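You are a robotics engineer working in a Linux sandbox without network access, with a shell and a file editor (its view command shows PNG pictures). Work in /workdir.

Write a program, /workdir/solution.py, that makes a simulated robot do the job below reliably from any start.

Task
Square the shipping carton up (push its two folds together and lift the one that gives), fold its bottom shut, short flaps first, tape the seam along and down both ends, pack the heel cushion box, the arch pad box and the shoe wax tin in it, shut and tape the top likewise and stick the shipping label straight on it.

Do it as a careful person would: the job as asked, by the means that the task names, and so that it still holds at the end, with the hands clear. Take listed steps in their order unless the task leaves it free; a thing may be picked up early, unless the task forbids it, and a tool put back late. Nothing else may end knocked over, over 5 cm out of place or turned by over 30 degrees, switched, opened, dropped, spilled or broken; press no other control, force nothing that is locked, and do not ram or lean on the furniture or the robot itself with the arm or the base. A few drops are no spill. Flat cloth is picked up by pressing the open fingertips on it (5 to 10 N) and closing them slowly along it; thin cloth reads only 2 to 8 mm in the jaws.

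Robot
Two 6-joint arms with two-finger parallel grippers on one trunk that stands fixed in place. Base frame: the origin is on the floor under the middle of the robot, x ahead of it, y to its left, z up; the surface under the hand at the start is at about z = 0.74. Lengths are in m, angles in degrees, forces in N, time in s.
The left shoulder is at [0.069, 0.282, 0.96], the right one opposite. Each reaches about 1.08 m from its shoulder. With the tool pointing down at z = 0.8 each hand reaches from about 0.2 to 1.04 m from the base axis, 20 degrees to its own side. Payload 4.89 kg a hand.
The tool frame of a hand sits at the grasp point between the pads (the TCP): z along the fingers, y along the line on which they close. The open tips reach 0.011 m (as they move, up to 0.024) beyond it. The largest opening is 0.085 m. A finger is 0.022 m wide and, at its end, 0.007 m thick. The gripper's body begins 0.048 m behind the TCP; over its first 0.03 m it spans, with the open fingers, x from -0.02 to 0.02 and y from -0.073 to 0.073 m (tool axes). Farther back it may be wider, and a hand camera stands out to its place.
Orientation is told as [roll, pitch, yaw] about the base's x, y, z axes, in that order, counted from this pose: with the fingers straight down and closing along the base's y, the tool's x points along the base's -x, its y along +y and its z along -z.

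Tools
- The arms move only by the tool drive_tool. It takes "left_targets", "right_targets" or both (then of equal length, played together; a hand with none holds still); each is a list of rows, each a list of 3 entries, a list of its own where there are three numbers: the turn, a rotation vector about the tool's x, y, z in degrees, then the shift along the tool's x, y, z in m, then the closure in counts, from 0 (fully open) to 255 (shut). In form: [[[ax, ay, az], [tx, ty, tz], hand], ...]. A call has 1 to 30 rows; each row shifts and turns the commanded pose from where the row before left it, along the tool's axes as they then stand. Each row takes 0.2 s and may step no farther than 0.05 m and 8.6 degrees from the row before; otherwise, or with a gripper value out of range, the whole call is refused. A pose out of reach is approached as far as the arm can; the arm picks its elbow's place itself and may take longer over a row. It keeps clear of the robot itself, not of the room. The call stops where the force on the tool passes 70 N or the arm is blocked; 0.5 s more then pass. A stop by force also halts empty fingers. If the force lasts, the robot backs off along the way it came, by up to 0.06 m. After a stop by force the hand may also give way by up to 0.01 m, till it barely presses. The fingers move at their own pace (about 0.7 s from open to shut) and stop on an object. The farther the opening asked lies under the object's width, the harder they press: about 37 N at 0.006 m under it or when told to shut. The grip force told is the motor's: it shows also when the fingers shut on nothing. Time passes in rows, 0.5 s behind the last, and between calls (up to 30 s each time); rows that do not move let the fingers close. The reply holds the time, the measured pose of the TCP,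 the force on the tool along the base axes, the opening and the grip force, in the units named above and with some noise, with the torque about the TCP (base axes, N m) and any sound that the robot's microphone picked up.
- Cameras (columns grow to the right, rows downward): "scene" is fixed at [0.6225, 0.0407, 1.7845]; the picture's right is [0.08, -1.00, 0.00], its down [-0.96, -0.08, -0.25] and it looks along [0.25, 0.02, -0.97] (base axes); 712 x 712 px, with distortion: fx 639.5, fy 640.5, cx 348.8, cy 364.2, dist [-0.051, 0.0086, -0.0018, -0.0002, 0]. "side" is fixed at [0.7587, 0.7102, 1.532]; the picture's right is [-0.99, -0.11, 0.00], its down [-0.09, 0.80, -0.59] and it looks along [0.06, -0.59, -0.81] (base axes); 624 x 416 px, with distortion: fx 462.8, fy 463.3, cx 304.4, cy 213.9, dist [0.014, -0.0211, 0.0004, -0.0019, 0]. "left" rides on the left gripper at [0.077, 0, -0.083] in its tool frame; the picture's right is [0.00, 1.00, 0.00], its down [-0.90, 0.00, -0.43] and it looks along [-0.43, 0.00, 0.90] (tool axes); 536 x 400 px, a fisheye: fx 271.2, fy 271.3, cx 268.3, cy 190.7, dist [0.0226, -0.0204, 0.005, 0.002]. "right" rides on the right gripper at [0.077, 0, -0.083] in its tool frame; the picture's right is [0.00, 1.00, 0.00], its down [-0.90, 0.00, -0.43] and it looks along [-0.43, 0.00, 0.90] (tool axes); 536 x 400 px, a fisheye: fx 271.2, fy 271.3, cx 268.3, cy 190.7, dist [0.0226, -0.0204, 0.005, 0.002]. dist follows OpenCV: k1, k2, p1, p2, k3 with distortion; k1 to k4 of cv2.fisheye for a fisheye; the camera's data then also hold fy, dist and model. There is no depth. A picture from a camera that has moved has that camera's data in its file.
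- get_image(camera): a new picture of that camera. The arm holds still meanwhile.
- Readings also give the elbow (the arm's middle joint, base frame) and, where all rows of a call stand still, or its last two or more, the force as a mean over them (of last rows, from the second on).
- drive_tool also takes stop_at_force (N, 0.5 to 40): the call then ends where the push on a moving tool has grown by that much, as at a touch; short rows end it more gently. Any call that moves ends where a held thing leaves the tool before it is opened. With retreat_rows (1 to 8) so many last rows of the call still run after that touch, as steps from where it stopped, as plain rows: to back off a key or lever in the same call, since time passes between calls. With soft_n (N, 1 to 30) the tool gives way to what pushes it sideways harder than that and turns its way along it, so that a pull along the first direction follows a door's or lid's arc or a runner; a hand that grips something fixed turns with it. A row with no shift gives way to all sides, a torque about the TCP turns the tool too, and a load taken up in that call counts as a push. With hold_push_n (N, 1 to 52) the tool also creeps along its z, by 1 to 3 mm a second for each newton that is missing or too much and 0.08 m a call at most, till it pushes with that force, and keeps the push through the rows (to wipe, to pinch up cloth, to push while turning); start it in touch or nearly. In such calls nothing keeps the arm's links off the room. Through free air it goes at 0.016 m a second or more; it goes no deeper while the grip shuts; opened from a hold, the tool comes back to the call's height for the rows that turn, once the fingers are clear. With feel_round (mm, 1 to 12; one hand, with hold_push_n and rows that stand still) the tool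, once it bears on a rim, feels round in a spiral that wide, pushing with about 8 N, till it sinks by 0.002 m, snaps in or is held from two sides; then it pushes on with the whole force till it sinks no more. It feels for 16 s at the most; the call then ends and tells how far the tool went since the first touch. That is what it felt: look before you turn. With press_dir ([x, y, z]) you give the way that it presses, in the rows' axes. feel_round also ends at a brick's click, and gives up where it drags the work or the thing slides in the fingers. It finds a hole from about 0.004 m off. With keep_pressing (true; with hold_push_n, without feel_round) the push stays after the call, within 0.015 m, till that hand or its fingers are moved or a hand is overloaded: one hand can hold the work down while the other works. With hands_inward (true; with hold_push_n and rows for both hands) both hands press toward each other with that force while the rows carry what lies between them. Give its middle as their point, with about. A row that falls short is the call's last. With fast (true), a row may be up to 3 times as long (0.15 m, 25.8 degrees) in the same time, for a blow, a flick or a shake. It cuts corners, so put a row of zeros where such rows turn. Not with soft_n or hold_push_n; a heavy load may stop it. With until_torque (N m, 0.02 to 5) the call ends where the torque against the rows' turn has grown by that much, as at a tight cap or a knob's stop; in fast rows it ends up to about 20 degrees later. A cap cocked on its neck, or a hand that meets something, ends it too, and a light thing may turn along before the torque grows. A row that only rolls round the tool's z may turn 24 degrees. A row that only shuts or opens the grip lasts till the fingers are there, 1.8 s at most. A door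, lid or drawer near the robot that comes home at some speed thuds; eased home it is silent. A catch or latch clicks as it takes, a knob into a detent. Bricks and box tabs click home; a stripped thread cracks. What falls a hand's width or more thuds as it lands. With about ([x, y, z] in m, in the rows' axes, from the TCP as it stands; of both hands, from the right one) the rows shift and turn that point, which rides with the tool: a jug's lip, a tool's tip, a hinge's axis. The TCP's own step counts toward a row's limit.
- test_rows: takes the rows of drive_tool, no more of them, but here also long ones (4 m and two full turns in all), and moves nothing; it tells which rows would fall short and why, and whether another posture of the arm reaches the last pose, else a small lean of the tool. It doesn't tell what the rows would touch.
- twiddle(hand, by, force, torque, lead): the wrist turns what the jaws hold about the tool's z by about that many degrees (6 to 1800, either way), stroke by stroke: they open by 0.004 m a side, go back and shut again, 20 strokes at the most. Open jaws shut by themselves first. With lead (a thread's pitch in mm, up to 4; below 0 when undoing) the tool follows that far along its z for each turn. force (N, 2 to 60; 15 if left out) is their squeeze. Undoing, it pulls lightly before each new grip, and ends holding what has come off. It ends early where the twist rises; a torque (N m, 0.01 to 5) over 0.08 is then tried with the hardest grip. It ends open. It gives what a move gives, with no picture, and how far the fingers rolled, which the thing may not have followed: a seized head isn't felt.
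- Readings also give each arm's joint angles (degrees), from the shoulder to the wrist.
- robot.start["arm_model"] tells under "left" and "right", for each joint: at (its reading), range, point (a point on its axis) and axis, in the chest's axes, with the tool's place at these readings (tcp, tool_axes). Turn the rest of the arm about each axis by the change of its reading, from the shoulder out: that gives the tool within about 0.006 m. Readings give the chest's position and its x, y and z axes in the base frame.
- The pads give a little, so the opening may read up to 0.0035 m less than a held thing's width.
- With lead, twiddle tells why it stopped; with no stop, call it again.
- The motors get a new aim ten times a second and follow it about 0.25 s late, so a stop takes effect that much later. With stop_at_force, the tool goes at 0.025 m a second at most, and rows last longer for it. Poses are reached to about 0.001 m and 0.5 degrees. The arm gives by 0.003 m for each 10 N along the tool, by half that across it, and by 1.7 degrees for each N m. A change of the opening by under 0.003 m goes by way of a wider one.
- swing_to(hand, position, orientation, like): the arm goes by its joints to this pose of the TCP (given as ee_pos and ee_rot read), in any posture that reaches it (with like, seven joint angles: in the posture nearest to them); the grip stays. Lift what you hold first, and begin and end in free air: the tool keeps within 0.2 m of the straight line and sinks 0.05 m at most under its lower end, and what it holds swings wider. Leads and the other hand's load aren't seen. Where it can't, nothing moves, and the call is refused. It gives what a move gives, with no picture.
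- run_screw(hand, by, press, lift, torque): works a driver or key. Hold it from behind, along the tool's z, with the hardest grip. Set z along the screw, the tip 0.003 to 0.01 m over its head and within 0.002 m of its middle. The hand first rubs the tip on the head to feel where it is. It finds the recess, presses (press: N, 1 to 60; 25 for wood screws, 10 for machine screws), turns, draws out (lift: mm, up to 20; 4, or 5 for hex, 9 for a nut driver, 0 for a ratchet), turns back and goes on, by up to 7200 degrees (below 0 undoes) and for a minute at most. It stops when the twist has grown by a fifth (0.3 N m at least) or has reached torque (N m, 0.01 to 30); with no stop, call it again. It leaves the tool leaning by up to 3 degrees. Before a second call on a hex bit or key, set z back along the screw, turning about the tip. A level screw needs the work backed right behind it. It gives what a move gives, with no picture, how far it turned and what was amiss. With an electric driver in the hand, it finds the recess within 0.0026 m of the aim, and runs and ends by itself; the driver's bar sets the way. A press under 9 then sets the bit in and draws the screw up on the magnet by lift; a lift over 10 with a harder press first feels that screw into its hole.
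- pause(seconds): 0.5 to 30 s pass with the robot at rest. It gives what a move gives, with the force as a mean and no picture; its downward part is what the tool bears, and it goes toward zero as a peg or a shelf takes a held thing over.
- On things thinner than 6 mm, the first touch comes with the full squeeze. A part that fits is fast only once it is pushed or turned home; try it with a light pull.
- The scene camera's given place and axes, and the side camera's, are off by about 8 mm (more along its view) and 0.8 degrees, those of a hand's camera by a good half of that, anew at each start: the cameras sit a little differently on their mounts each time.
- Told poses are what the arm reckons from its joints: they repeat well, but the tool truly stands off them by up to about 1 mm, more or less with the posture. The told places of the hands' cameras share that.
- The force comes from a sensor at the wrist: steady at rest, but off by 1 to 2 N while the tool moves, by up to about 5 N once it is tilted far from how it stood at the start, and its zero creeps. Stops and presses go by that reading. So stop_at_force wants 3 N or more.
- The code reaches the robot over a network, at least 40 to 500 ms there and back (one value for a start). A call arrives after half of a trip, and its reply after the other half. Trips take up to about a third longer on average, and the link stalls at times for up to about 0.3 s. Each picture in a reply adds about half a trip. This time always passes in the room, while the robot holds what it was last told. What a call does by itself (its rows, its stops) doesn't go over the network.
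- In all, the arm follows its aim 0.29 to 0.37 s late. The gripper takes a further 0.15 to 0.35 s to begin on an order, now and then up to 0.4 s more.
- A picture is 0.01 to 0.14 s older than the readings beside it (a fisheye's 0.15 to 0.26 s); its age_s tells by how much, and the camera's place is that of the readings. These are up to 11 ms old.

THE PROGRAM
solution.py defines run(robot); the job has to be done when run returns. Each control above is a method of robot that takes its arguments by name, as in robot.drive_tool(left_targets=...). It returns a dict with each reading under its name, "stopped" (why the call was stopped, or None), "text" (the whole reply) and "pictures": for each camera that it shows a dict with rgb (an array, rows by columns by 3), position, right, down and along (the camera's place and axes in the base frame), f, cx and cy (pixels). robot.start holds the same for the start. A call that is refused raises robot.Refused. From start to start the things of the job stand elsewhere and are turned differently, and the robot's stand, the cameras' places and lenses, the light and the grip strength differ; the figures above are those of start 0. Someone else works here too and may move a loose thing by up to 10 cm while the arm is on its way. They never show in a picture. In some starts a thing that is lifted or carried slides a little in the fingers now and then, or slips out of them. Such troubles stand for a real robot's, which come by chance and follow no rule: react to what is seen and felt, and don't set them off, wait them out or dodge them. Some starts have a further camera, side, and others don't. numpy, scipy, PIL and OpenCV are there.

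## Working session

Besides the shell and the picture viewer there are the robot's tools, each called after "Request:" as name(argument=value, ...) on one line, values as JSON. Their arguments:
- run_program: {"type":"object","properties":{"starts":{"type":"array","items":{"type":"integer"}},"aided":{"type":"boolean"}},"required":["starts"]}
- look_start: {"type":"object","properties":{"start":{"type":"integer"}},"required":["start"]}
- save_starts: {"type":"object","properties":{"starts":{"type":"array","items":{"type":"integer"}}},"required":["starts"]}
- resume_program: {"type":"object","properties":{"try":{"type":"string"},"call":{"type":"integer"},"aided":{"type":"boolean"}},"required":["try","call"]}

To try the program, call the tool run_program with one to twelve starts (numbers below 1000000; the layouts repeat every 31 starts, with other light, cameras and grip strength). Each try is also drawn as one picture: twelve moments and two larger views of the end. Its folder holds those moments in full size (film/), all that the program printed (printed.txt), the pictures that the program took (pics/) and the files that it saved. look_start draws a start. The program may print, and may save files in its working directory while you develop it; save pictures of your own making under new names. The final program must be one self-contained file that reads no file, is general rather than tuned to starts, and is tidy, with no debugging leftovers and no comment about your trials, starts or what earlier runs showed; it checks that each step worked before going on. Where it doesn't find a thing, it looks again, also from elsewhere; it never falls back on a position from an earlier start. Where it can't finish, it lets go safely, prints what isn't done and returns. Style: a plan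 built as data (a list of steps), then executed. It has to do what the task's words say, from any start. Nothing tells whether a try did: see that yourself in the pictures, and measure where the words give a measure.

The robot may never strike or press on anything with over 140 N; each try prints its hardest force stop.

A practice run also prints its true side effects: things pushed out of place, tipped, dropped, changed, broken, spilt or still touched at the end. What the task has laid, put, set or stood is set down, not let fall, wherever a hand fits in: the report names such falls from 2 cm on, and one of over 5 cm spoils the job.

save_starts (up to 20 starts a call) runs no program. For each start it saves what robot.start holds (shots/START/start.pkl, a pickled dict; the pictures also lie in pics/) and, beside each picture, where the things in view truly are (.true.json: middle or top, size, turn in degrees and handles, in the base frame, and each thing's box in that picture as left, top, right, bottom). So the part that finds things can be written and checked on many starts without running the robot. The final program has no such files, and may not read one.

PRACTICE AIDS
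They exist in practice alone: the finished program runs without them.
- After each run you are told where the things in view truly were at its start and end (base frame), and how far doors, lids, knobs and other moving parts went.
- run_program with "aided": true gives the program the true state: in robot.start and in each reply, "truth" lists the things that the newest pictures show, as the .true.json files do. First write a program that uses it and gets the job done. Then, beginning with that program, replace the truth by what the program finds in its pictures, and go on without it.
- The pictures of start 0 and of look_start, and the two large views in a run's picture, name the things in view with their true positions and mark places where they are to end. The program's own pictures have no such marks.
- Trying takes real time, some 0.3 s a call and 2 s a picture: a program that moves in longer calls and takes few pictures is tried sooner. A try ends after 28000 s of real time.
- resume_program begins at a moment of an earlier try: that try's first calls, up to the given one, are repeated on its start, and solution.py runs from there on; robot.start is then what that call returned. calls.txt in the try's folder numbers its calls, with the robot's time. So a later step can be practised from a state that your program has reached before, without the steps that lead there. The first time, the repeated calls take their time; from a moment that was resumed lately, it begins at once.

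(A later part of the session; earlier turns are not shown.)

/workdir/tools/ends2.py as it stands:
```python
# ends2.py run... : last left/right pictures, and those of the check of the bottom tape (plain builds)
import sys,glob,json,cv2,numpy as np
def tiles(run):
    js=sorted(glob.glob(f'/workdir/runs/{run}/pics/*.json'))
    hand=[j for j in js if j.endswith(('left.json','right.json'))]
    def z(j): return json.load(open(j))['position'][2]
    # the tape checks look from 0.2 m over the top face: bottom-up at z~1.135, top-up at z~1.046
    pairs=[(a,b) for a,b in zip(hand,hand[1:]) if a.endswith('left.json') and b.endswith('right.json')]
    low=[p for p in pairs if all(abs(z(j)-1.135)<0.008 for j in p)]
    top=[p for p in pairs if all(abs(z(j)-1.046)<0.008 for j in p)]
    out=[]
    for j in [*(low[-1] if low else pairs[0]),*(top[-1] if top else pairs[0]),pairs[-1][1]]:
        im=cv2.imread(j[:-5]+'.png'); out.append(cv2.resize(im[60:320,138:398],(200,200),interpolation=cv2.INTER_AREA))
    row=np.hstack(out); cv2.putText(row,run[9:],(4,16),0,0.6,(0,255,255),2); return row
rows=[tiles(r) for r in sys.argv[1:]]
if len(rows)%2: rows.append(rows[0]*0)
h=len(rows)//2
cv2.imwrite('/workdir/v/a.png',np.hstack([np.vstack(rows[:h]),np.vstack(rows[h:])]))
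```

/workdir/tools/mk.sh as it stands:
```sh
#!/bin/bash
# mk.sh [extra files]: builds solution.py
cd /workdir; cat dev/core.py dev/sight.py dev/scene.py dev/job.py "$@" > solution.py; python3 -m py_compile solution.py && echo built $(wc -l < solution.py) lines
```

View /workdir/runs/065_start290/film.png

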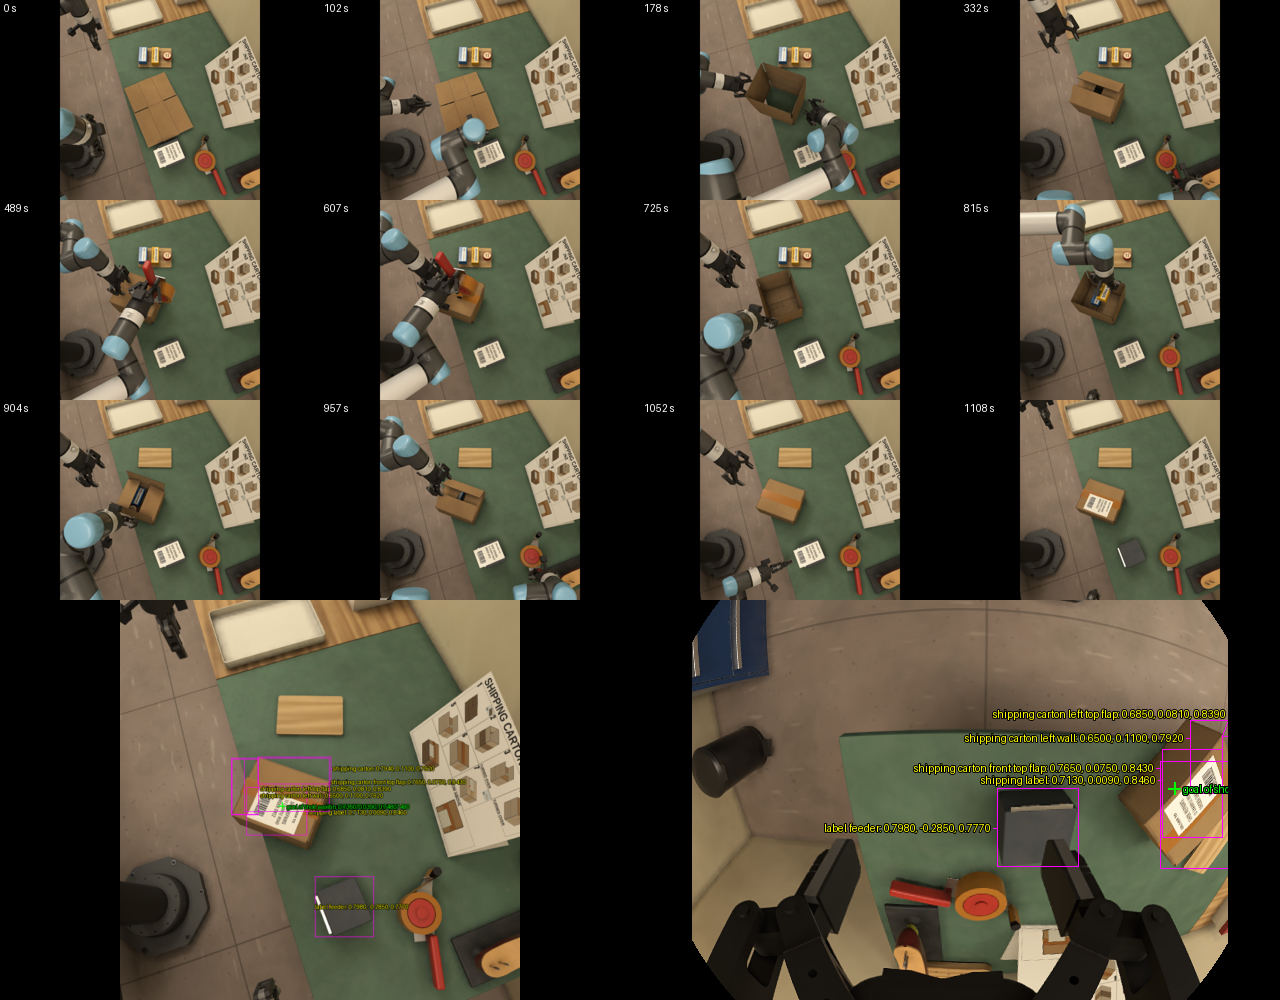

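```bash
cd /workdir; sed -n 1819,1890p solution.py; sed -n 1636,1696p solution.py; ls runs/065_start290/pics | grep png | sed -n 30,100p | tr '\n' ' '; grep -n "def execute" -A45 solution.py
```

```text
        self.keep_in_place()
        self.take_gun()
        self.bench.approach(carton, hold(0.11, OPEN))
        origin, Q = carton.top()
        rig.move(hold(0.06, OPEN), hold(0.004, 0.065), hold(-0.009, 0.065), step=0.014)
        carton.flaps[:] = FLAPS_SHUT
        self.bench.map_room()

        rig.travel(roller(TAPE_START - X * 25))
        self.check_hold('right')
        roll([TAPE_START - X * 12], 0.012)
        idle_force, idle_torque, reach, push = rig.force('right'), rig.torque('right'), -4.0, 0.0
        rig.sounds, shut, walls = '', rig.opening('right'), []
        while push < 6 - 1.5 * rig.heard('rip') and rig.opening('right') < shut + 0.001 - 0.0006 * rig.heard('rip'):
            reach += np.clip((5.7 - push) * 1.2, 1, 4)
            require(reach < 24, 'the roller does not meet the carton')
            roll([TAPE_START + X * reach], 0.006)
            push = leverage() / 0.164
            walls += [reach - push * 1.2] * bool(push > 3)
        offset[0] = min(walls, default=reach - push * 1.2)
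        lay(TAPE_UP_WALL, 0.008)
        require(rig.heard('rip'), 'the tape did not take hold')
        lay(TAPE_ONTO_TOP, 0.008)
        offset[1] = np.clip(((rig.force('right') - idle_force)[2] - 10) * 0.35, -4, 4)
        lay(TAPE_FIRST_HALF, 0.012)

        rest = [roller(way_point) for way_point in TAPE_FIRST_HALF[-1:] + TAPE_SECOND_HALF + (TAPE_END,)]
        spot = rig.choose(product((0, -0.03, 0.03), (15, 25, 35)),
                          lambda spot: [{**steady(0, *spot), **station} for station in rest], ['carton'])
        rig.move({'left': rig.aim['left'].back(0.04).opened(OPEN) + Q[:, 0] * 0.02})
        rig.travel(steady(0.03, *spot), margin=0.015)
        free_force = rig.force('left')
        rig.move(steady(-0.005, *spot), step=0.012, dwell=2)
        rig.bear_down('left', 20, free_force)

        lay(TAPE_SECOND_HALF, 0.012)
        offset[:2] = offset[0] + offset[1], 0
        lay(TAPE_ROUND_EDGE, 0.005)
        for _ in range(6):
            if (rig.force('right') - idle_force)[2] > 4 or leverage() > 0.15:
                lay(TAPE_OFF_EDGE, 0.005)
            elif lean_on_end(5.5):
                break
            else:
                lay(TAPE_ROUND_EDGE[-1:], 0.005)
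        roll([TAPE_END], 0.008)
        for steepness in (40, 48, 52, 55, 58, 61, 65, 70):
            lean_on_end(5.5 if steepness < 50 else 7)
            roll([TAPE_END + Z * steepness], 0.008)
            if rig.heard('snap'):
                break
        rig.move(roller(TAPE_END + vec(30, 0, steepness)), steady(0.05, *spot), step=0.015)

    def check_tape(self):
        """Looks for flaps that stay shut, and for the strip along the seam and on both end walls."""
        bench, carton, views = self.bench, self.carton, []
        azimuths = {'left': (140, 120, 160), 'right': (300, 285, 270)}
        spots = [(vec(along, 0, 0), Z) for along in np.linspace(-0.1, 0.1, 7)]
        spots += [(vec(end * HALF_LENGTH, 0, -depth), X * end) for end in (-1, 1) for depth in (0.012, 0.025)]

        def is_taped(spot, normal):
            origin, Q = carton.top()
            points = origin + (spot + np.outer((-0.055, -0.008, 0.008, 0.055), Y)) @ Q.T
            contrasts = [view.tape_contrast(points, Q @ normal) for view in views]
            return max((c for c in contrasts if c is not None), default=1) > 0.12

        for turn in range(3):
            self.rig.travel(bench.viewpoints(carton.top()[0], HANDS, turn, azimuths, 0.26, 0.2))
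            views = bench.shoot('scene', *HANDS) + views
            if not bench.locate(carton, views[:3]):
                views = bench.find(carton)
            bench.map_room()
        self.held[hand] = Held(thing, grasp, balls)
        self.homes.setdefault(thing, (pose, thing.place))
        rig.load[hand] = self.held[hand].load()
        rig.move({hand: rig.aim[hand] + Z * 0.015}, {hand: rig.aim[hand] + vec(-0.01, 0, 0.07)}, step=0.025)
        self.check_hold(hand)

    def is_holding(self, hand):
        return self.rig.opening(hand) > 0.006

    def feel_hold(self, hand):
        require(self.is_holding(hand), 'the %s has slipped out of the fingers' % self.held[hand].name)

    def see_hold(self, hand):
        """Sees how the thing sits in the hand; tells whether it could be made out there."""
        held, views = self.held[hand], self.bench.shoot(hand)
        self.feel_hold(hand)
        held.pose = self.rig.measured(hand)
        fit = refine(held, held.place, views)
        if fit.share < 0.7:
            fit = best_fit(fit, [refine(held, place, views) for place in held.other_shapes()], 0.1)
        if fit.share > 0.5:
            held.place = fit.place
        self.rig.load[hand] = held.load()
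        return fit.share > 0.5

    def check_hold(self, hand):
        held = self.held[hand]
        require(self.see_hold(hand) and np.abs(held.place[:3]).max() < 0.013 and abs(held.place[3]) < held.thing.most_turn,
                'the %s has slid in the fingers' % held.name)

    def set_down(self, hand, pose):
        """Lowers the held thing from over its place until it stands, and opens the fingers as the pose says."""
        rig, held = self.rig, self.held[hand]
        shut = held.carrying(pose).opened(0.0)
        self.feel_hold(hand)
        for force in (3.5, 6):
            touched = not rig.move({hand: shut - Z * 0.025}, step=0.004, stop_at_force=force)
            self.feel_hold(hand)
            require(touched, 'the %s finds nothing to stand on' % held.name)
            if rig.aim[hand].p[2] < shut.p[2] + 0.005:
                break
        self.held[hand] = rig.load[hand] = None
        rig.grip(**{hand: pose.o})

    def put_back(self, hand):
        """Sets the held thing down where it was first taken from; one that has slid out of sight lands beside that."""
        rig, held = self.rig, self.held[hand]
        pose, place = self.homes[held.thing]
        rig.travel({OTHER[hand]: PARKED[OTHER[hand]], hand: held.carrying(pose.opened(0.0) + vec(-0.01, 0, 0.11))})
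        in_sight = self.see_hold(hand)
        rig.move(*({hand: held.carrying(pose.opened(0.0) + Z * up)} for up in (0.1, 0.02)), step=0.025, stop_at_force=12)
        self.set_down(hand, pose)
        held.thing.place = place
        self.bench.things.append(held.thing)
        self.bench.map_room()
        if in_sight:
            del self.homes[held.thing]
        else:
            self.bench.miss(held.thing)
        rig.move(*({hand: rig.aim[hand].back(distance) - held.thing.sidestep()} for distance in (0, 0.08)))

078_scene.png 079_left.png 080_right.png 087_scene.png 088_left.png 089_right.png 093_scene.png 094_left.png 095_right.png 102_scene.png 103_left.png 104_right.png 108_scene.png 109_left.png 110_right.png 118_scene.png 119_left.png 120_right.png 123_scene.png 124_left.png 125_right.png 138_scene.png 139_left.png 140_right.png 143_scene.png 144_right.png 149_right.png 152_scene.png 153_left.png 157_right.png 174_right.png 182_scene.png 183_left.png 184_right.png 187_scene.png 188_right.png 193_right.png 197_right.png 205_scene.png 206_left.png 207_right.png 210_scene.png 211_right.png 216_right.png 219_scene.png 220_left.png 224_right.png 240_right.png 249_scene.png 250_left.png 251_right.png 254_scene.png 255_right.png 260_right.png 263_scene.png 264_left.png 268_right.png 283_right.png 291_scene.png 292_left.png 293_right.png 296_scene.png 297_right.png 302_right.png 306_right.png 314_scene.png 315_left.png 316_right.png 319_scene.png 320_right.png 325_right.png 
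```

```bash
cd /workdir; sed -n '/^def plan/,$p' solution.py | tail -120; grep -n "^TAPE_" -A2 solution.py | head -40; python3 - <<'E'
import cv2,numpy as np
P='runs/065_start290/pics/'
names=['149_right','157_right','174_right','193_right','197_right','216_right','224_right','240_right','260_right','268_right','283_right','302_right','306_right','325_right']
import glob
names+= [g.split('/')[-1][:-4] for g in sorted(glob.glob(P+'33[0-9]_right.png'))][:2]
T=[]
for n in names:
    im=cv2.imread(P+n+'.png'); im=cv2.resize(im,(482,360)); cv2.putText(im,n,(4,20),0,0.7,(0,255,255),2); T.append(im)
while len(T)%4: T.append(T[0]*0)
cv2.imwrite('v/b.png',np.vstack([np.hstack(T[i:i+4]) for i in range(0,len(T),4)]))
E
```

```text
1259:TAPE_UP_WALL = ((-117, -31, 100), (-117, -20, 100))
1260:TAPE_ONTO_TOP = ((-117, -5, 100), (-124, 2, 99), (-124, 9, 97), (-117, 14, 93), (-107, 15, 88), (-105, 7, 85), (-80, 6, 83))
1261:TAPE_FIRST_HALF = ((-50, 6, 80), (-20, 6, 75))
1262:TAPE_SECOND_HALF = ((30, 5, 55), (80, 4.5, 34), (95, 5, 8), (110, 4.5, 2))
1263:TAPE_ROUND_EDGE = ((117, 11, 0), (127, 7, 0), (130, -2, 0), (122, -7, 0), (122, -14, 0))
1264:TAPE_OFF_EDGE = ((126, -10, 0), (131, -10, 0), (131, -12, 0), (122, -14, 0))
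1265:TAPE_START, TAPE_END, TAPE_BASE = (-122, -44, 100), (122, -42, 0), 0.0012
1266-
1267-# The label's pinched end as it is laid: angle and distance from its far edge, and the hand's pitch.
```

View /workdir/v/b.png

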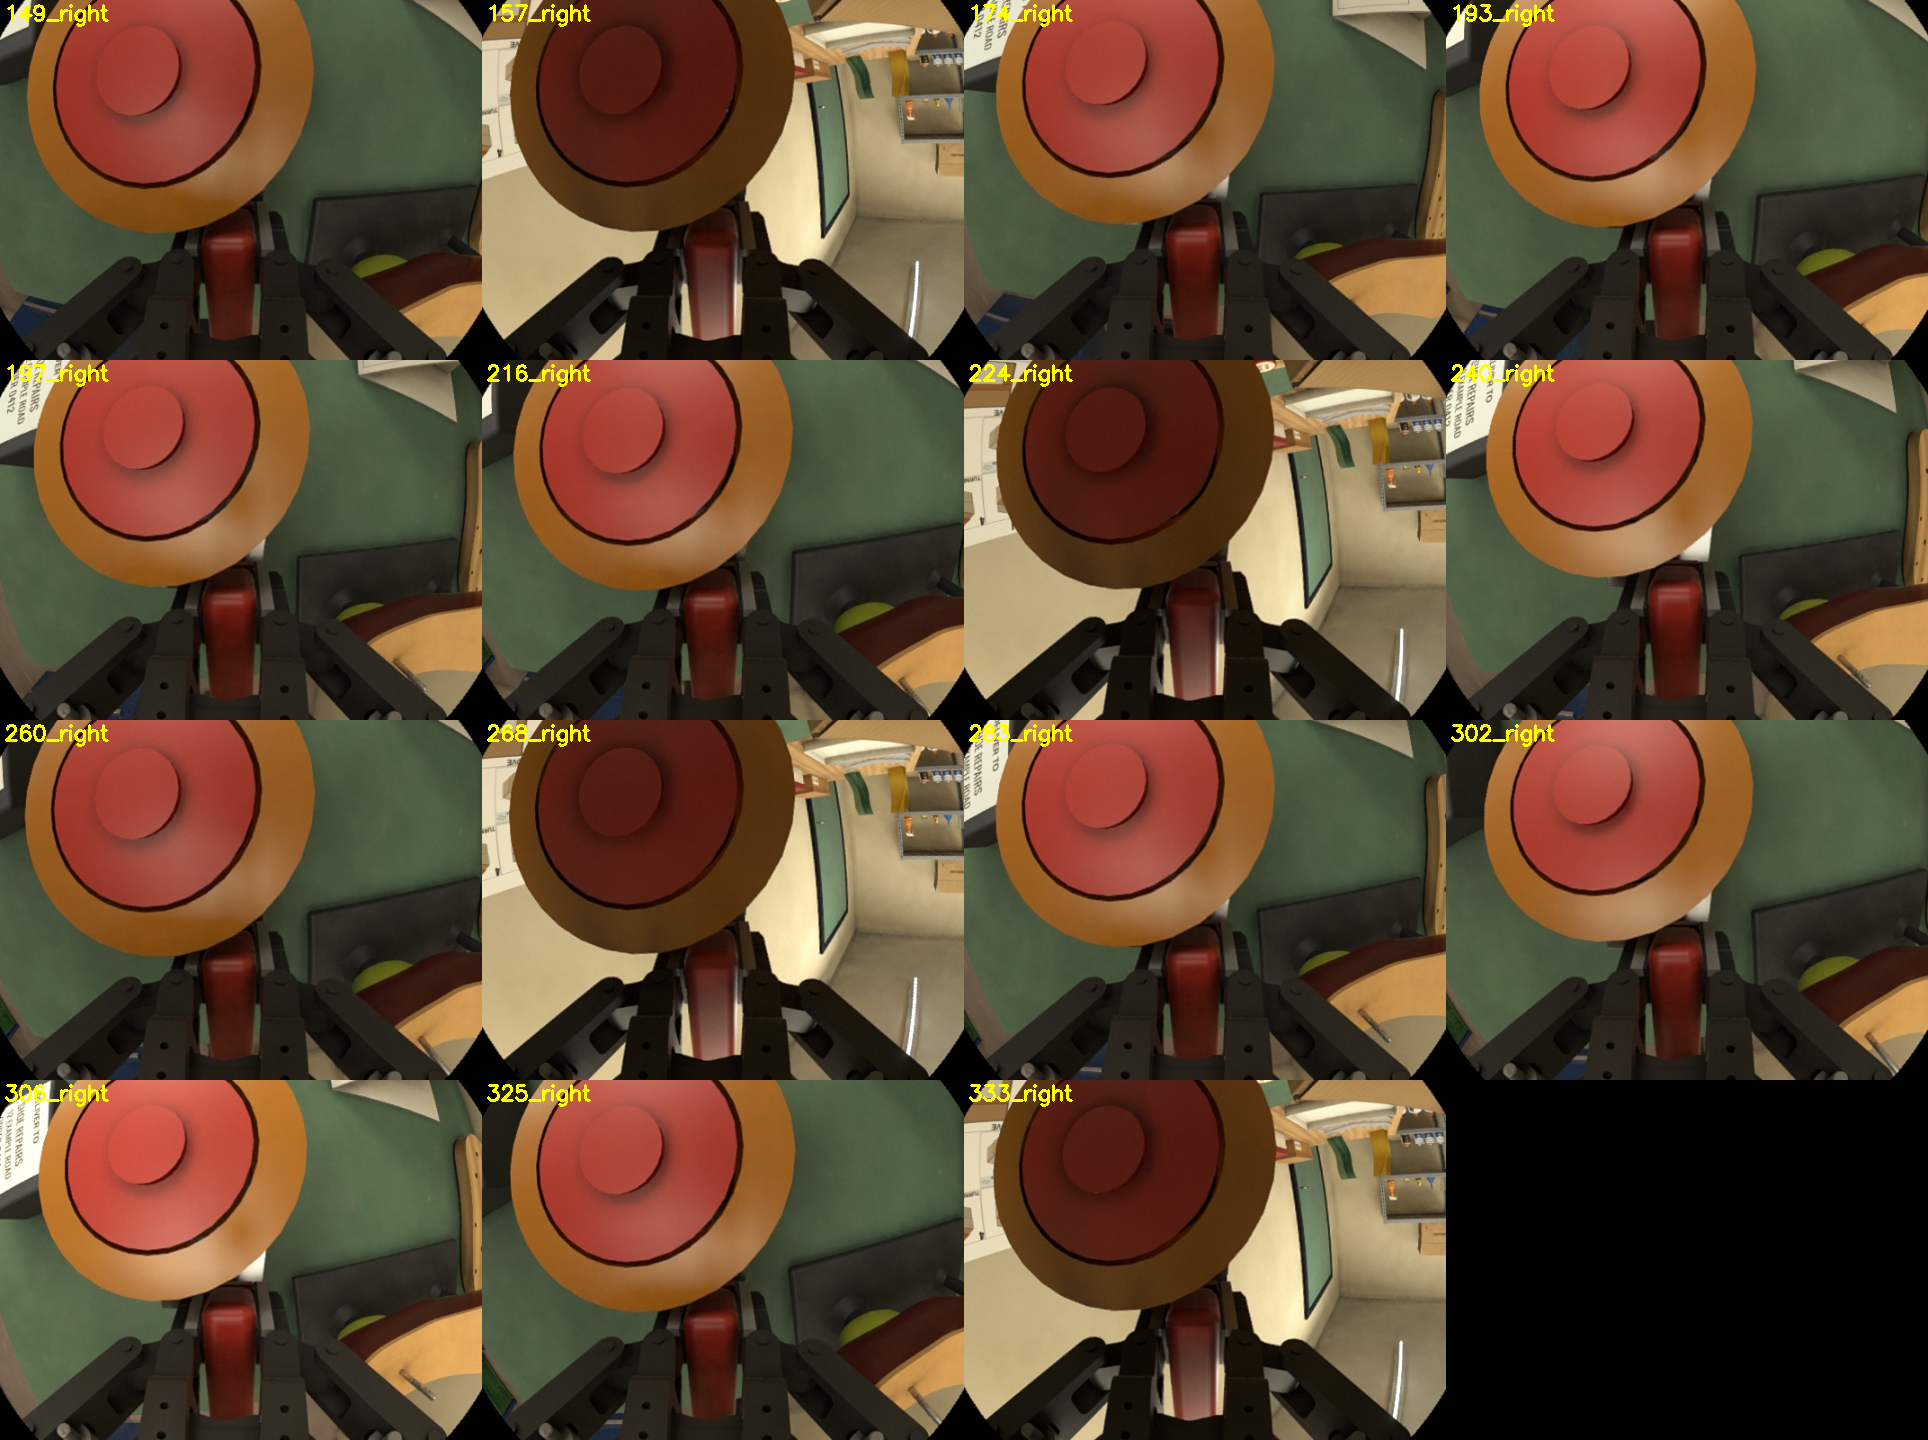

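```bash
cd /workdir; ls -d runs/05[5-9]_* runs/06* | wc -l; grep -h "^Trouble" runs/05[5-9]_*/printed.txt runs/06*/printed.txt | sed 's/row [0-9]*/row N/' | sort | uniq -c | sort -rn | head -40; grep -l "has torn" runs/0[456]*/printed.txt; tail -110 solution.py; cat dev/dbg.py | head -70
```

```text
77
     11 Trouble while trying to tape the top: the tape gun is not to be seen.
      6 Trouble while trying to tape the bottom: there is no room for the arms.
      6 Trouble while trying to set the carton square: the carton is no longer where it was.
      5 Trouble while trying to pack the arch pad box: the arch pad box is not in the fingers.
      4 Trouble while trying to check the label: a hand fell short of its aim.
      3 Trouble while trying to tape the top: the tape gun is no longer where it was.
      3 Trouble while trying to tape the top: the tape gun has slipped out of the fingers.
      3 Trouble while trying to tape the top: list.remove(x): x not in list.
      3 Trouble while trying to tape the bottom: the tape has torn.
      3 Trouble while trying to tape the bottom: the tape gun has slipped out of the fingers.
      3 Trouble while trying to tape the bottom: the tape gun has slid in the fingers.
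      3 Trouble while trying to tape the bottom: a move was stopped in row N (right hand): the held thing left the tool.
      3 Trouble while trying to pack the shoe wax tin: the shoe wax tin is not in the fingers.
      3 Trouble while trying to pack the arch pad box: the arch pad box is no longer where it was.
      2 Trouble while trying to pack the shoe wax tin: a move was stopped in row N (left hand): the held thing left the tool.
      1 Trouble while trying to tape the top: the tape gun has slid in the fingers.
      1 Trouble while trying to tape the top: the tape did not take hold.
      1 Trouble while trying to tape the top: a move was stopped in row N (right hand): the held thing left the tool.
      1 Trouble while trying to tape the top: a hand fell short of its aim.
      1 Trouble while trying to stand it top up: the carton did not go along.
      1 Trouble while trying to put the gun back: the tape gun has slipped out of the fingers.
      1 Trouble while trying to pack the shoe wax tin: there is no room to look from.
      1 Trouble while trying to lay the carton on its side: the carton did not go along.
      1 Trouble while trying to check the top tape: the tape does not cover the seam.
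runs/050_start166/printed.txt
runs/065_start290/printed.txt
        origin, Q = carton.top()
        label = Label('label', *(origin + Q[:, 1] * LABEL_EDGE[1])[:2], carton.place[2] + 90, origin[2] - TABLE + 0.001)
        require(bench.locate(label, views), 'the label is not on the carton')
        require(abs(wrap(label.place[2] - carton.place[2], 90)) < 5, 'the label is not straight')

    # ---- ending, and mending what went wrong

    def withdraw(self):
        self.rig.travel(PARKED)

    def free_hands(self):
        """Takes the hands off whatever they touch, notes what they have lost and puts back what they hold."""
        rig, bench, retreats = self.rig, self.bench, {}
        rig.pause()
        for hand, held in self.held.items():
            if held and not self.is_holding(hand):
                pose, place = self.homes[held.thing]
                bench.lose(held.thing, np.r_[place[:2] + (rig.aim[hand].p - pose.p)[:2], place[2:]])
                self.held[hand] = rig.load[hand] = None
            if rig.room_gap(rig.body(hand), ['back']) < 0.02:
                aim = rig.aim[hand] if rig.load[hand] is not None else rig.aim[hand].opened(max(rig.aim[hand].o, 0.01))
                ways_out = aim.back(0.04) + Z * 0.02, aim + Z * 0.05
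                retreats[hand] = max(ways_out, key=lambda pose: min(slack(joints(hand, pose)), 0))
        if retreats:
            rig.move(retreats, step=0.015, may_stop=True)
        for hand in HANDS:
            if self.held[hand]:
                self.put_back(hand)

    def recover(self):
        """After a step has failed, frees the hands and looks anew, from other sides."""
        bench = self.bench
        self.free_hands()
        if bench.surveyed:
            for thing in dict.fromkeys(bench.missing + [self.carton]):
                if isinstance(thing, Article) and thing.dropped and bench.is_packed(thing):
                    bench.things.remove(thing)
                else:
                    bench.find(thing)
                bench.missing = [other for other in bench.missing if other is not thing]

    def let_go(self):
        """Sets down, right where it is, whatever could not be put back."""
        rig = self.rig
        for hand in HANDS:
            if rig.load[hand] is not None:
                rig.move({hand: rig.aim[hand] + Z * (TABLE - rig.aim[hand].p[2])}, stop_at_force=4)
                rig.load[hand] = None
                rig.grip(**{hand: OPEN})
                rig.move({hand: rig.aim[hand] + Z * 0.1}, may_stop=True)


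# A step that fails is tried again, after going back by so many steps.
Step = namedtuple('Step', 'title action arguments back tries', defaults=((), 0, 6))

PLAN = [
    Step('find the things on the bench', Job.survey),
    Step('make room at the folds of the carton', Job.make_room),
    Step('push the folds together and lift one', Job.open_up, back=1),
    Step('set the carton square', Job.set_square),
    Step('stand it bottom up', Job.carry, (BOTTOM_UP, 0)),
    Step('turn its bottom seam to the gun', Job.carry, (BOTTOM_UP, WORK_YAW)),
    Step('fold the short bottom flaps', Job.fold_short_flaps, (125,)),
    Step('fold the long bottom flaps', Job.fold_long_flaps),
    Step('tape the bottom', Job.tape),
    Step('put the gun back', Job.return_gun),
    Step('check the bottom tape', Job.check_tape, back=2, tries=4),
    Step('lay the carton on its side', Job.carry, (TURNED, 0)),
    Step('stand it top up', Job.carry, (TOP_UP, 0)),
    Step('turn its top seam to the gun', Job.carry, (TOP_UP, WORK_YAW)),
    Step('pack the heel cushion box', Job.pack, ('heel cushion box', 0.036, -0.033, 0.009, 1, 3)),
    Step('pack the arch pad box', Job.pack, ('arch pad box', -0.036, -0.022, 0, 1, 4)),
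    Step('pack the shoe wax tin', Job.pack, ('shoe wax tin', 0.036, 0.06, -0.015, -1, 12)),
    Step('fold the short top flaps', Job.fold_short_flaps, (120,)),
    Step('fold the long top flaps', Job.fold_long_flaps),
    Step('tape the top', Job.tape),
    Step('put the gun back', Job.return_gun),
    Step('check the top tape', Job.check_tape, back=2, tries=4),
    Step('peel the label off the feeder', Job.peel_label),
    Step('stick the label on', Job.lay_label),
    Step('check the label', Job.check_label, tries=2),
    Step('take the hands away', Job.withdraw),
]


def run(robot):
    job, troubles = Job(robot), (Failure, ValueError, robot.Refused)
    number, failures, setbacks = 0, Counter(), 0
    while number < len(PLAN):
        step = PLAN[number]
        try:
            job.bench.side = setbacks
            if setbacks:
                job.recover()
                setbacks = 0
            step.action(job, *step.arguments)
            number += 1
        except troubles as trouble:
            print('Trouble while trying to %s: %s.' % (step.title, trouble))
            failures[number] += 1
            if failures[number] >= step.tries:
                break
            number, setbacks = number - step.back * (not setbacks), failures[number]
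    else:
        print('The carton is packed, taped and labelled.')
        return
    for action in (job.free_hands, job.let_go, job.withdraw):
        with suppress(*troubles):
            action()
    print('Not done: %s.' % '; '.join(step.title for step in PLAN[number:]))


# ==== development harness (not part of the final program)
import sys, pickle, base64, zlib, time, traceback
from copy import deepcopy
_log = open('log.txt', 'w')
_print = print
def log(*a): _log.write(' '.join(str(v) for v in a) + '\n'); _log.flush()
def print(*a): _print(*a); log('PRINT', *a)
np.set_printoptions(precision=1, suppress=True, linewidth=200)
FALLBACK = False
RESUME = None
D = dict(n=0, truth={}, views=[], fits=[], states={})
def mm(v): return ' '.join('%.1f' % (x * 1000) for x in v)
def nn(v, f='%.1f'): return ' '.join(f % x for x in v)
def caller():
    f = sys._getframe(2); tag = ''
    while f.f_code.co_name in ('play', 'move', 'travel', 'grip', 'roll', 'lay', 'approach', 'pause', 'shoot', 'find', 'bear_down', '<listcomp>', 'call', '_shoot'):
        if f.f_code.co_name in ('travel', 'grip', 'approach', 'find'): tag += '/' + f.f_code.co_name[:2]
        f = f.f_back
    return '%s:%d%s' % (f.f_code.co_name, f.f_lineno, tag)
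class Spy:
    def __init__(s, robot): s.r = robot; s.start = robot.start; s.Refused = robot.Refused
    def __getattr__(s, name):
        def call(**kw):
            who = caller(); l = getattr(s.r, name)(**kw); D['n'] += 1
            if l.get('truth'):
                for t in l['truth']: D['truth'][t['name']] = t
                D['fresh'] = {t['name'] for t in l['truth']} | D.get('fresh', set())
            if name == 'get_image': return l
            D['fresh'] = set()
            hs = [h for h in HANDS if h + '_targets' in kw]
            if name == 'pause' and kw['seconds'] < 0.6: return l
            out = '%3d %5.1f %s[%d]' % (D['n'], l['t'], who, len(kw[hs[0] + '_targets']) if hs else 0)
            for h in hs or HANDS:
                out += ' |%s %s F%s o%.1f' % (h[0], nn(np.array(l[h + '_ee_pos']) * 1000, '%.0f'), nn(l[h + '_contact_force']), l[h + '_opening'] * 1000)
            if who.startswith(('take', 'tape', 'turn_gun')) and 'right' in hs: out += ' T%s g%.0f' % (nn(l['right_ft_torque'], '%.2f'), l['right_grip_force'])
            if l.get('stopped'): out += ' STOP ' + str(l['stopped'])[8:60]
            for ln in l['text'].split('\n'):
                if 'heard' in ln or 'reach' in ln: out += ' ' + ln[:150]
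            log(out)
            return l
        return call
def true_place(th):
    T = D['truth']
    if isinstance(th, Carton):
        g = lambda n: T.get('shipping carton ' + n)
        if 'shipping carton' not in D['fresh'] or not (g('back wall') and g('left wall') and g('right wall')): return None
        mid = (np.array(T['shipping carton']['centre']) + g('back wall')['centre']) / 2
        a = np.array(g('left wall')['centre']) - g('right wall')['centre']
        end = 'bottom' if th.tipped == BOTTOM_UP else 'top'
        fl = [np.mean([(g('%s %s flap' % (s, end)) or {'now': np.nan})['now'] for s in ss]) for ss in (('left', 'right'), ('front', 'back'))] if th.is_standing() else [0, 0]
        return np.r_[mid[:2], np.degrees(np.arctan2(-a[0], a[1])), g('left wall')['now'], fl, th.tipped]
    name = {'tape gun': 'red tape gun', 'label feeder': 'shipping label', 'label': 'shipping label'}.get(th.name, th.name)
    if name not in D['fresh']: return None
    t = T[name]; c = np.array(t['centre']); y = t['yaw']
    if isinstance(th, Gun): c = c - yawed(y) @ vec(-0.1425, 0.0515, 0)
    if isinstance(th, Label): y += 90
    if isinstance(th, Feeder) and abs(c[2] - 0.815) > 0.003: return None
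    y = th.place[2] + wrap(y - th.place[2], 180 if not isinstance(th, Gun) else 360)
    if isinstance(th, Tin): y = th.place[2]
    return np.r_[c[:2], y, th.place[3:]]
_settle = Rig.settle
def settle(self, hands):
    before = dict(self.aim); _settle(self, hands)
    for h in hands:
        if self.aim[h] is not before[h]: log('   SYNC', h, mm(self.aim[h].p - before[h].p), nn(turn_between(before[h].R, self.aim[h].R)))
Rig.settle = settle
def tell():
    o = []
```

```bash
cd /workdir; sed -n 70,140p dev/dbg.py; tools/mk.sh dev/dbg.py; wc -l solution.py
```

```text
    o = []
    for n, t in D['truth'].items():
        if n not in D['fresh']: continue
        m = n.replace('shipping ', '').replace('carton ', '')
        if 'now' in t:
            if abs(t['now']) > 0.6 and 'back wall' not in m and 'right wall' not in m: o.append('%s=%.0f' % (''.join(w[0] for w in m.split()), t['now']))
        elif n == 'shipping carton': o.append('z%.0f tilt%s' % (t['centre'][2] * 1000, t.get('tilt')))
    return ' '.join(sorted(o))
_View = View.__init__
def _view_init(self, name, picture, arms, fixes, mats):
    self.index = len(D['views'])
    D['views'].append(dict(name=name, call=D['n'], picture={k: v for k, v in picture.items() if k != 'rgb'}, arms=arms.astype(np.float32), mats=dict(mats)))
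    _View(self, name, picture, arms, fixes, mats)
View.__init__ = _view_init
_refine = refine
def refine(thing, place, views, others=(), *a, **k):
    fit = _refine(thing, place, views, others, *a, **k)
    D['last'] = D.get('last', []) + [fit]
    if isinstance(thing, Held):
        D['fits'].append(dict(call=D['n'], thing=deepcopy(thing), views=[v.index for v in views], others=others, fixes=deepcopy(views[0].fixes), truth=deepcopy(D['truth'])))
        log('   HELD#%d' % (len(D['fits']) - 1), thing.name, mm(fit.place[:3]), '%.1f share %.2f firm %.0f seen %d' % (fit.place[3], fit.share, fit.firmness, fit.seen))
    return fit
_locate = Bench.locate
def locate(self, thing, views, *a, **k):
    D['last'] = []; before = thing.place.copy(); c0 = time.process_time()
    rec = dict(call=D['n'], thing=deepcopy(thing), views=[v.index for v in views], others=self.others(thing), fixes=deepcopy(self.fixes), args=(a, k))
    ok = _locate(self, thing, views, *a, **k)
    tp = true_place(thing); rec.update(true=tp, result=thing.place.copy(), ok=ok); D['fits'].append(rec)
    fit = next((f for f in D['last'] if np.array_equal(f.place[:3], thing.place[:3])), None) or max(D['last'], key=lambda f: f.share)
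    out = '   %s#%d %s %s %s | sh %.2f fm %.0f n %d fits %d cpu %.1f' % ('loc' if ok else 'NOTFOUND', len(D['fits']) - 1, thing.name[:9], mm(thing.place[:2]), nn(thing.place[2:] * ([1, 1000, 1][:len(thing.place) - 2] if len(thing.place) in (4, 5) and not isinstance(thing, Gun) else 1)), fit.share, fit.firmness, fit.seen, len(D['last']), time.process_time() - c0)
    bad = False
    if tp is not None:
        e = thing.place - tp; out += ' | err %s %s' % (mm(e[:2]), nn(e[2:6] if isinstance(thing, Carton) else e[2:3]))
        bad = np.linalg.norm(e[:2]) > 0.007 or abs(e[2]) > 4 or (isinstance(thing, Carton) and (abs(e[3]) > 6 or np.abs(e[4:6]).max() > 25))
        if isinstance(thing, Carton): out += ' ' + tell()
        if bad: out += ' BAD'
        if FALLBACK and (bad or (not ok and not k.get('region'))): thing.place = tp; ok = True; out += ' ->truth'
    if bad or not ok or isinstance(thing, Carton) or not any(thing is t for t in self.things) or np.linalg.norm(thing.place[:2] - before[:2]) > 0.003: log(out)
    return ok
Bench.locate = locate
_contrast = View.tape_contrast
def _tc(self, points, normal):
    c = _contrast(self, points, normal); D.setdefault('tc', []).append('%s%s' % ('|' * (self.name == 'scene'), '-' if c is None else '%.0f' % (c * 100))); return c
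View.tape_contrast = _tc
_cover = View.cover
def _cv(self, points, colour):
    log('   cover', colour, 'free %.2f' % self.read(self.free, self.project(points)).mean(), ' '.join('%s %.3f' % (c, _cover(self, points, 'printed ' + c)) for c in ('blue', 'yellow', 'red')), 'view', self.index)
    return _cover(self, points, colour)
View.cover = _cv
_require = require
def require(condition, complaint):
    _require(condition, complaint)
_choose = Rig.choose
def choose(self, options, stations, ignore=(), enough=0.02):
    o = _choose(self, options, stations, ignore, enough)
    if not isinstance(o, Pose) and self.leeway(stations(o), ignore) < 0.02: log('      choose', o if not isinstance(o, tuple) else [v for v in o if np.isscalar(v)], '%.3f' % self.leeway(stations(o), ignore))
    return o
Rig.choose = choose
class _P(pickle.Pickler):
    def persistent_id(s, o):
        if isinstance(o, Spy): return 'robot'
        if isinstance(o, View): return 'none'
        if isinstance(o, type) and globals().get(o.__name__) is o and o.__module__ == Job.__module__: return 'cls:' + o.__name__
        if isinstance(o, dict) and 'pictures' in o and 'left_ee_pos' in o: return 'reading'
def freeze(o):
    import io; b = io.BytesIO(); _P(b).dump(o); return b.getvalue()
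def thaw(b, robot=None):
    import io
    class U(pickle.Unpickler):
        def persistent_load(s, i): return None if i == 'none' else robot if i == 'robot' else robot and robot.start if i == 'reading' else globals()[i[4:]]
    return U(io.BytesIO(b)).load()
built 2262 lines
2262 solution.py
```

Request:
run_program(starts=[290])

```text
start 290: the program ran to its end; ended at 1167 s after 621 calls; force stops 0; side effects: none; picture: runs/066_start290/film.png
truly, at the start (base frame, m): shipping carton middle [0.807, 0.081, 0.742], turned -85.0 degrees; heel cushion box middle [0.841, 0.351, 0.767], turned -110.0 degrees; shipping carton inside top [0.762, 0.077, 0.833], turned -85.0 degrees; arch pad box middle [0.916, 0.323, 0.764], turned -110.0 degrees; shoe wax tin middle [0.991, 0.296, 0.761], turned -110.0 degrees; shipping label middle [0.784, -0.286, 0.815], turned -88.0 degrees; shipping carton left bottom flap middle [0.713, 0.093, 0.749], turned to 0.0 degrees (shut 90.0, open 0.0); shipping carton back bottom flap middle [0.726, -0.106, 0.752], turned to 0.0 degrees (shut 90.0, open 0.0); shipping carton front bottom flap middle [0.711, 0.073, 0.742], turned to 0.0 degrees (shut 90.0, open 0.0); order board middle [0.915, 0.324, 0.744], turned -110.0 degrees; shipping carton left wall middle [0.805, 0.101, 0.749], turned to 2.0 degrees (shut 90.0, open 0.0); label feeder middle [0.798, -0.285, 0.777], turned -88.0 degrees; shipping carton back wall middle [0.822, -0.098, 0.752], turned to 178.0 degrees (shut 90.0, open 0.0)
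truly, at the end (base frame, m): shipping carton middle [0.79, 0.11, 0.792], turned -40.0 degrees; heel cushion box middle [0.724, 0.085, 0.765], turned -130.0 degrees; shipping carton inside top [0.731, 0.04, 0.748], turned -40.0 degrees; arch pad box middle [0.775, 0.034, 0.762], turned -130.0 degrees; shoe wax tin middle [0.671, 0.019, 0.76], turned -81.0 degrees; shipping label middle [0.711, 0.009, 0.845], turned -130.0 degrees; label feeder middle [0.798, -0.285, 0.777], turned -88.0 degrees; shipping carton left top flap middle [0.683, 0.082, 0.839], turned to 89.9 degrees (shut 90.0, open 0.0); shipping carton left wall middle [0.647, 0.11, 0.792], turned to 88.5 degrees (shut 90.0, open 0.0); shipping carton front top flap middle [0.761, 0.075, 0.843], turned to 90.1 degrees (shut 90.0, open 0.0)
truly, parts that move: shipping carton left bottom flap turns from 90 (shut) to 0 (open) degrees: 0 at the start, 0 to 118.4 on the way, 89.7 at the end; shipping carton back bottom flap turns from 90 (shut) to 0 (open) degrees: 0 at the start, 0 to 90.3 on the way, 90 at the end; shipping carton front bottom flap turns from 90 (shut) to 0 (open) degrees: 0 at the start, -3 to 90.3 on the way, 90 at the end; shipping carton left wall turns from 90 (shut) to 0 (open) degrees: 2 at the start, 2 to 132.9 on the way, 88.5 at the end; shipping carton back wall turns from 90 (shut) to 0 (open) degrees: 178 at the start, 47.1 to 178 on the way, 91.5 at the end; shipping carton left top flap turns from 90 (shut) to 0 (open) degrees: 0 at the start, 0 to 114.2 on the way, 89.9 at the end; shipping carton front top flap turns from 90 (shut) to 0 (open) degrees: 0 at the start, -1.4 to 90.3 on the way, 90.1 at the end; shipping carton back top flap turns from 90 (shut) to 0 (open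) degrees: 0 at the start, -1.6 to 90.3 on the way, 90.1 at the end
Trouble while trying to tape the bottom: the tape has torn.
Trouble while trying to tape the bottom: the tape gun has slipped out of the fingers.
Trouble while trying to tape the bottom: the tape gun has slid in the fingers.
Trouble while trying to tape the bottom: the tape gun has slid in the fingers.
Trouble while trying to pack the shoe wax tin: a move was stopped in row 11 (left hand): the held thing left the tool.
Trouble while trying to pack the shoe wax tin: a move was stopped in row 4 (left hand): the held thing left the tool.
Trouble while trying to tape the top: the tape gun has slid in the fingers.
The carton is packed, taped and labelled.
```

```bash
cd /workdir; cp bak/solution_065.py solution.py; grep -n "has torn" -B24 runs/066_start290/log.txt | cut -c1-200 | head -40; grep -n "tape:" runs/066_start290/log.txt | sed -n 12,30p | cut -c1-200; grep -n "PRINT" -B2 runs/066_start290/log.txt | cut -c1-170; python3 tools/ends2.py 066_start290
```

```text
85-115 230.6 fold_long_flaps:1602/tr/fi[14] |l 596 120 1149 F0.5 0.1 0.7 o85.3 |r 642 -91 1150 F0.3 -1.1 -0.9 o85.3
86-   loc#19 carton 734.5 41.3 50.7 88.5 88.7 50.3 90.0 | sh 0.91 fm 196 n 624 fits 4 cpu 1.1
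87-== step 8 tape the bottom after call 119 rss 324
88-120 239.0 seize:1619/tr/ap[21] |r 974 -466 845 F-0.4 -0.4 -0.3 o55.1
89-   SYNC right 0.6 1.7 -2.2 0.0 0.4 -0.1
90-   loc#20 tape gun 1012.3 -273.5 91.2 0.0 | sh 0.99 fm 33 n 105 fits 1 cpu 0.1
91-124 244.5 seize:1621[3] |r 981 -447 769 F0.0 -2.5 -0.5 o55.1
92-125 246.7 seize:1623/gr[1] |r 980 -447 772 F-2.3 -1.8 3.9 o22.4
93-126 248.3 take:1639[4] |r 971 -448 838 F0.0 -0.9 -5.3 o22.1 T-0.09 -0.10 0.02 g20
94-   HELD#21 tape gun 3.8 1.0 1.2 -4.6 share 1.00 firm 7 seen 22
95-129 251.4 tape:1821/tr/ap[5] |l 685 81 1056 F0.2 0.7 0.6 o85.3
96-   loc#22 carton 735.0 41.2 50.7 88.5 88.7 50.3 90.0 | sh 0.95 fm 137 n 439 fits 1 cpu 0.1
97-133 256.1 tape:1823[9] |l 684 82 952 F0.8 -0.2 17.5 o68.3
98-134 261.9 tape:1827/tr[24] |r 900 -92 1059 F-1.2 -3.6 -6.1 o22.1 T0.41 -0.19 0.10 g20
99-   HELD#23 tape gun 2.7 0.3 1.9 -5.6 share 1.00 firm 2 seen 22
100-137 264.6 tape:1829[4] |r 888 -85 1058 F-1.4 -3.3 -5.5 o22.1 T0.36 -0.16 0.08 g20
101-138 266.2 tape:1835[4] |r 879 -78 1058 F-0.9 -3.1 -5.9 o22.1 T0.33 -0.22 0.04 g20
102-139 267.5 tape:1835[3] |r 877 -75 1058 F0.9 -5.2 -5.8 o22.1 T0.03 -0.50 0.05 g20
103-140 268.8 tape:1835[3] |r 874 -74 1058 F2.1 -5.5 -5.4 o22.1 T-0.10 -0.60 0.05 g19 heard: rip
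104-141 270.2 tape:1835[3] |r 873 -73 1058 F1.6 -5.7 -5.7 o22.4 T-0.06 -0.72 -0.02 g20
105-142 271.5 tape:1835[3] |r 872 -72 1058 F2.3 -5.7 -5.3 o22.4 T-0.08 -0.70 0.04 g20
106-143 272.8 tape:1835[3] |r 870 -71 1058 F2.2 -5.8 -5.4 o22.8 T-0.04 -0.73 0.01 g20
107-144 274.8 tape:1839[6] |r 874 -73 1082 F-0.9 -3.7 -6.3 o22.8 T0.24 -0.38 -0.04 g20
108-145 279.7 tape:1841[21] |r 804 -17 1126 F0.3 -4.3 8.0 o22.1 T0.28 -0.26 0.14 g20 heard: snap, rip
109:FAILURE the tape has torn [('tape', 1841), ('lay', 1808), ('require', 2216), ('require', 26)]
110:PRINT Trouble while trying to tape the bottom: the tape has torn.
108:145 279.7 tape:1841[21] |r 804 -17 1126 F0.3 -4.3 8.0 o22.1 T0.28 -0.26 0.14 g20 heard: snap, rip
161:211 396.8 tape:1821/tr/ap[9] |l 686 82 1057 F0.5 0.3 0.5 o85.3
163:215 401.4 tape:1823[9] |l 686 84 952 F0.7 -0.4 17.2 o68.0
164:216 407.2 tape:1827/tr[23] |r 902 -92 1059 F-1.2 -3.0 -5.6 o22.1 T0.34 -0.15 0.08 g20
187:243 454.3 tape:1821/tr/ap[5] |l 687 82 1057 F-0.2 0.5 0.4 o85.3
189:247 458.9 tape:1823[9] |l 686 84 952 F0.7 -0.5 17.8 o68.0
190:248 464.7 tape:1827/tr[24] |r 901 -93 1059 F-1.1 -3.0 -5.2 o22.1 T0.29 -0.10 0.10 g20
192:251 467.4 tape:1829[4] |r 890 -85 1058 F-1.2 -3.3 -6.0 o22.1 T0.41 -0.16 0.09 g20
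193:252 468.9 tape:1835[4] |r 881 -78 1058 F-0.2 -3.8 -5.6 o22.1 T0.28 -0.23 0.13 g20
194:253 470.2 tape:1835[3] |r 878 -76 1059 F1.2 -5.0 -5.6 o22.1 T0.03 -0.52 0.03 g20
195:254 471.7 tape:1835[3] |r 876 -75 1059 F2.0 -5.8 -5.9 o22.1 T-0.04 -0.60 0.09 g20
196:255 473.0 tape:1835[3] |r 874 -73 1058 F2.0 -5.8 -5.5 o22.4 T-0.05 -0.66 0.03 g20 heard: rip
197:256 474.4 tape:1835[3] |r 873 -72 1058 F2.2 -5.4 -5.4 o22.8 T-0.04 -0.67 0.00 g20
198:257 476.3 tape:1839[6] |r 877 -75 1082 F-0.6 -3.6 -5.9 o22.4 T0.23 -0.35 0.00 g20
199:258 481.3 tape:1841[21] |r 807 -19 1125 F-0.4 -3.4 3.2 o22.1 T0.30 -0.20 0.09 g20 heard: rip
200:259 484.0 tape:1843[10] |r 741 34 1124 F0.0 -3.6 3.3 o22.1 T0.19 -0.36 0.14 g20 heard: rip, rip
201:260 485.9 tape:1848[2] |l 659 105 982 F0.1 0.3 -0.1 o85.3
202:261 489.4 tape:1849/tr[13] |l 784 101 990 F-0.8 0.1 -0.2 o0.0
203:262 491.2 tape:1851[5] |l 784 101 960 F-2.6 0.8 11.0 o0.0
108-145 279.7 tape:1841[21] |r 804 -17 1126 F0.3 -4.3 8.0 o22.1 T0.28 -0.26 0.14 g20 heard: snap, rip
109-FAILURE the tape has torn [('tape', 1841), ('lay', 1808), ('require', 2216), ('require', 26)]
110:PRINT Trouble while trying to tape the bottom: the tape has torn.
--
127-167 324.4 take:1639[4] |r 975 -444 839 F0.0 -0.4 -1.1 o0.0 T0.08 -0.03 0.01 g16
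128-FAILURE the tape gun has slipped out of the fingers [('tape', 1820), ('take_gun', 1781), ('take', 1640), ('check_hold', 1663), ('see_hold', 1651), ('feel_hold', 1646)
129:PRINT Trouble while trying to tape the bottom: the tape gun has slipped out of the fingers.
--
141-   HELD#31 tape gun 4.1 0.6 0.5 -8.8 share 1.00 firm 7 seen 22
142-FAILURE the tape gun has slid in the fingers [('tape', 1820), ('take_gun', 1781), ('take', 1640), ('check_hold', 1663), ('require', 2216), ('require', 26)]
143:PRINT Trouble while trying to tape the bottom: the tape gun has slid in the fingers.
--
165-   HELD#37 tape gun 2.6 0.1 1.2 -8.2 share 1.00 firm 2 seen 22
166-FAILURE the tape gun has slid in the fingers [('tape', 1828), ('check_hold', 1663), ('require', 2216), ('require', 26)]
167:PRINT Trouble while trying to tape the bottom: the tape gun has slid in the fingers.
--
302-385 732.4 pack:1915/tr/ap[13] |l 783 90 1004 F0.0 0.1 -0.5 o0.0 STOP in row 11 (left hand): the held thing left the tool; heard: thud
303-FAILURE a move was stopped in row 11 (left hand): the held thing left the tool [('pack', 1915), ('approach', 1174), ('travel', 384), ('play', 312), ('require', 2216),
304:PRINT Trouble while trying to pack the shoe wax tin: a move was stopped in row 11 (left hand): the held thing left the tool.
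--
330-426 792.3 take:1639[4] |l 974 136 838 F0.3 0.6 0.6 o0.0 STOP in row 4 (left hand): the held thing left the tool; 
331-FAILURE a move was stopped in row 4 (left hand): the held thing left the tool [('pack', 1914), ('take', 1639), ('move', 326), ('play', 312), ('require', 2216), ('requ
332:PRINT Trouble while trying to pack the shoe wax tin: a move was stopped in row 4 (left hand): the held thing left the tool.
--
397-   HELD#83 tape gun 4.3 -0.3 2.6 -9.2 share 1.00 firm 2 seen 22
398-FAILURE the tape gun has slid in the fingers [('tape', 1828), ('check_hold', 1663), ('require', 2216), ('require', 26)]
399:PRINT Trouble while trying to tape the top: the tape gun has slid in the fingers.
--
478-== step 25 take the hands away after call 620 rss 328
479-621 1167.5 withdraw:1994/tr[9] |l 621 420 1080 F-0.3 -0.3 -0.3 o85.3 |r 619 -421 1078 F0.5 -0.4 0.4 o85.3
480:PRINT The carton is packed, taped and labelled.
```

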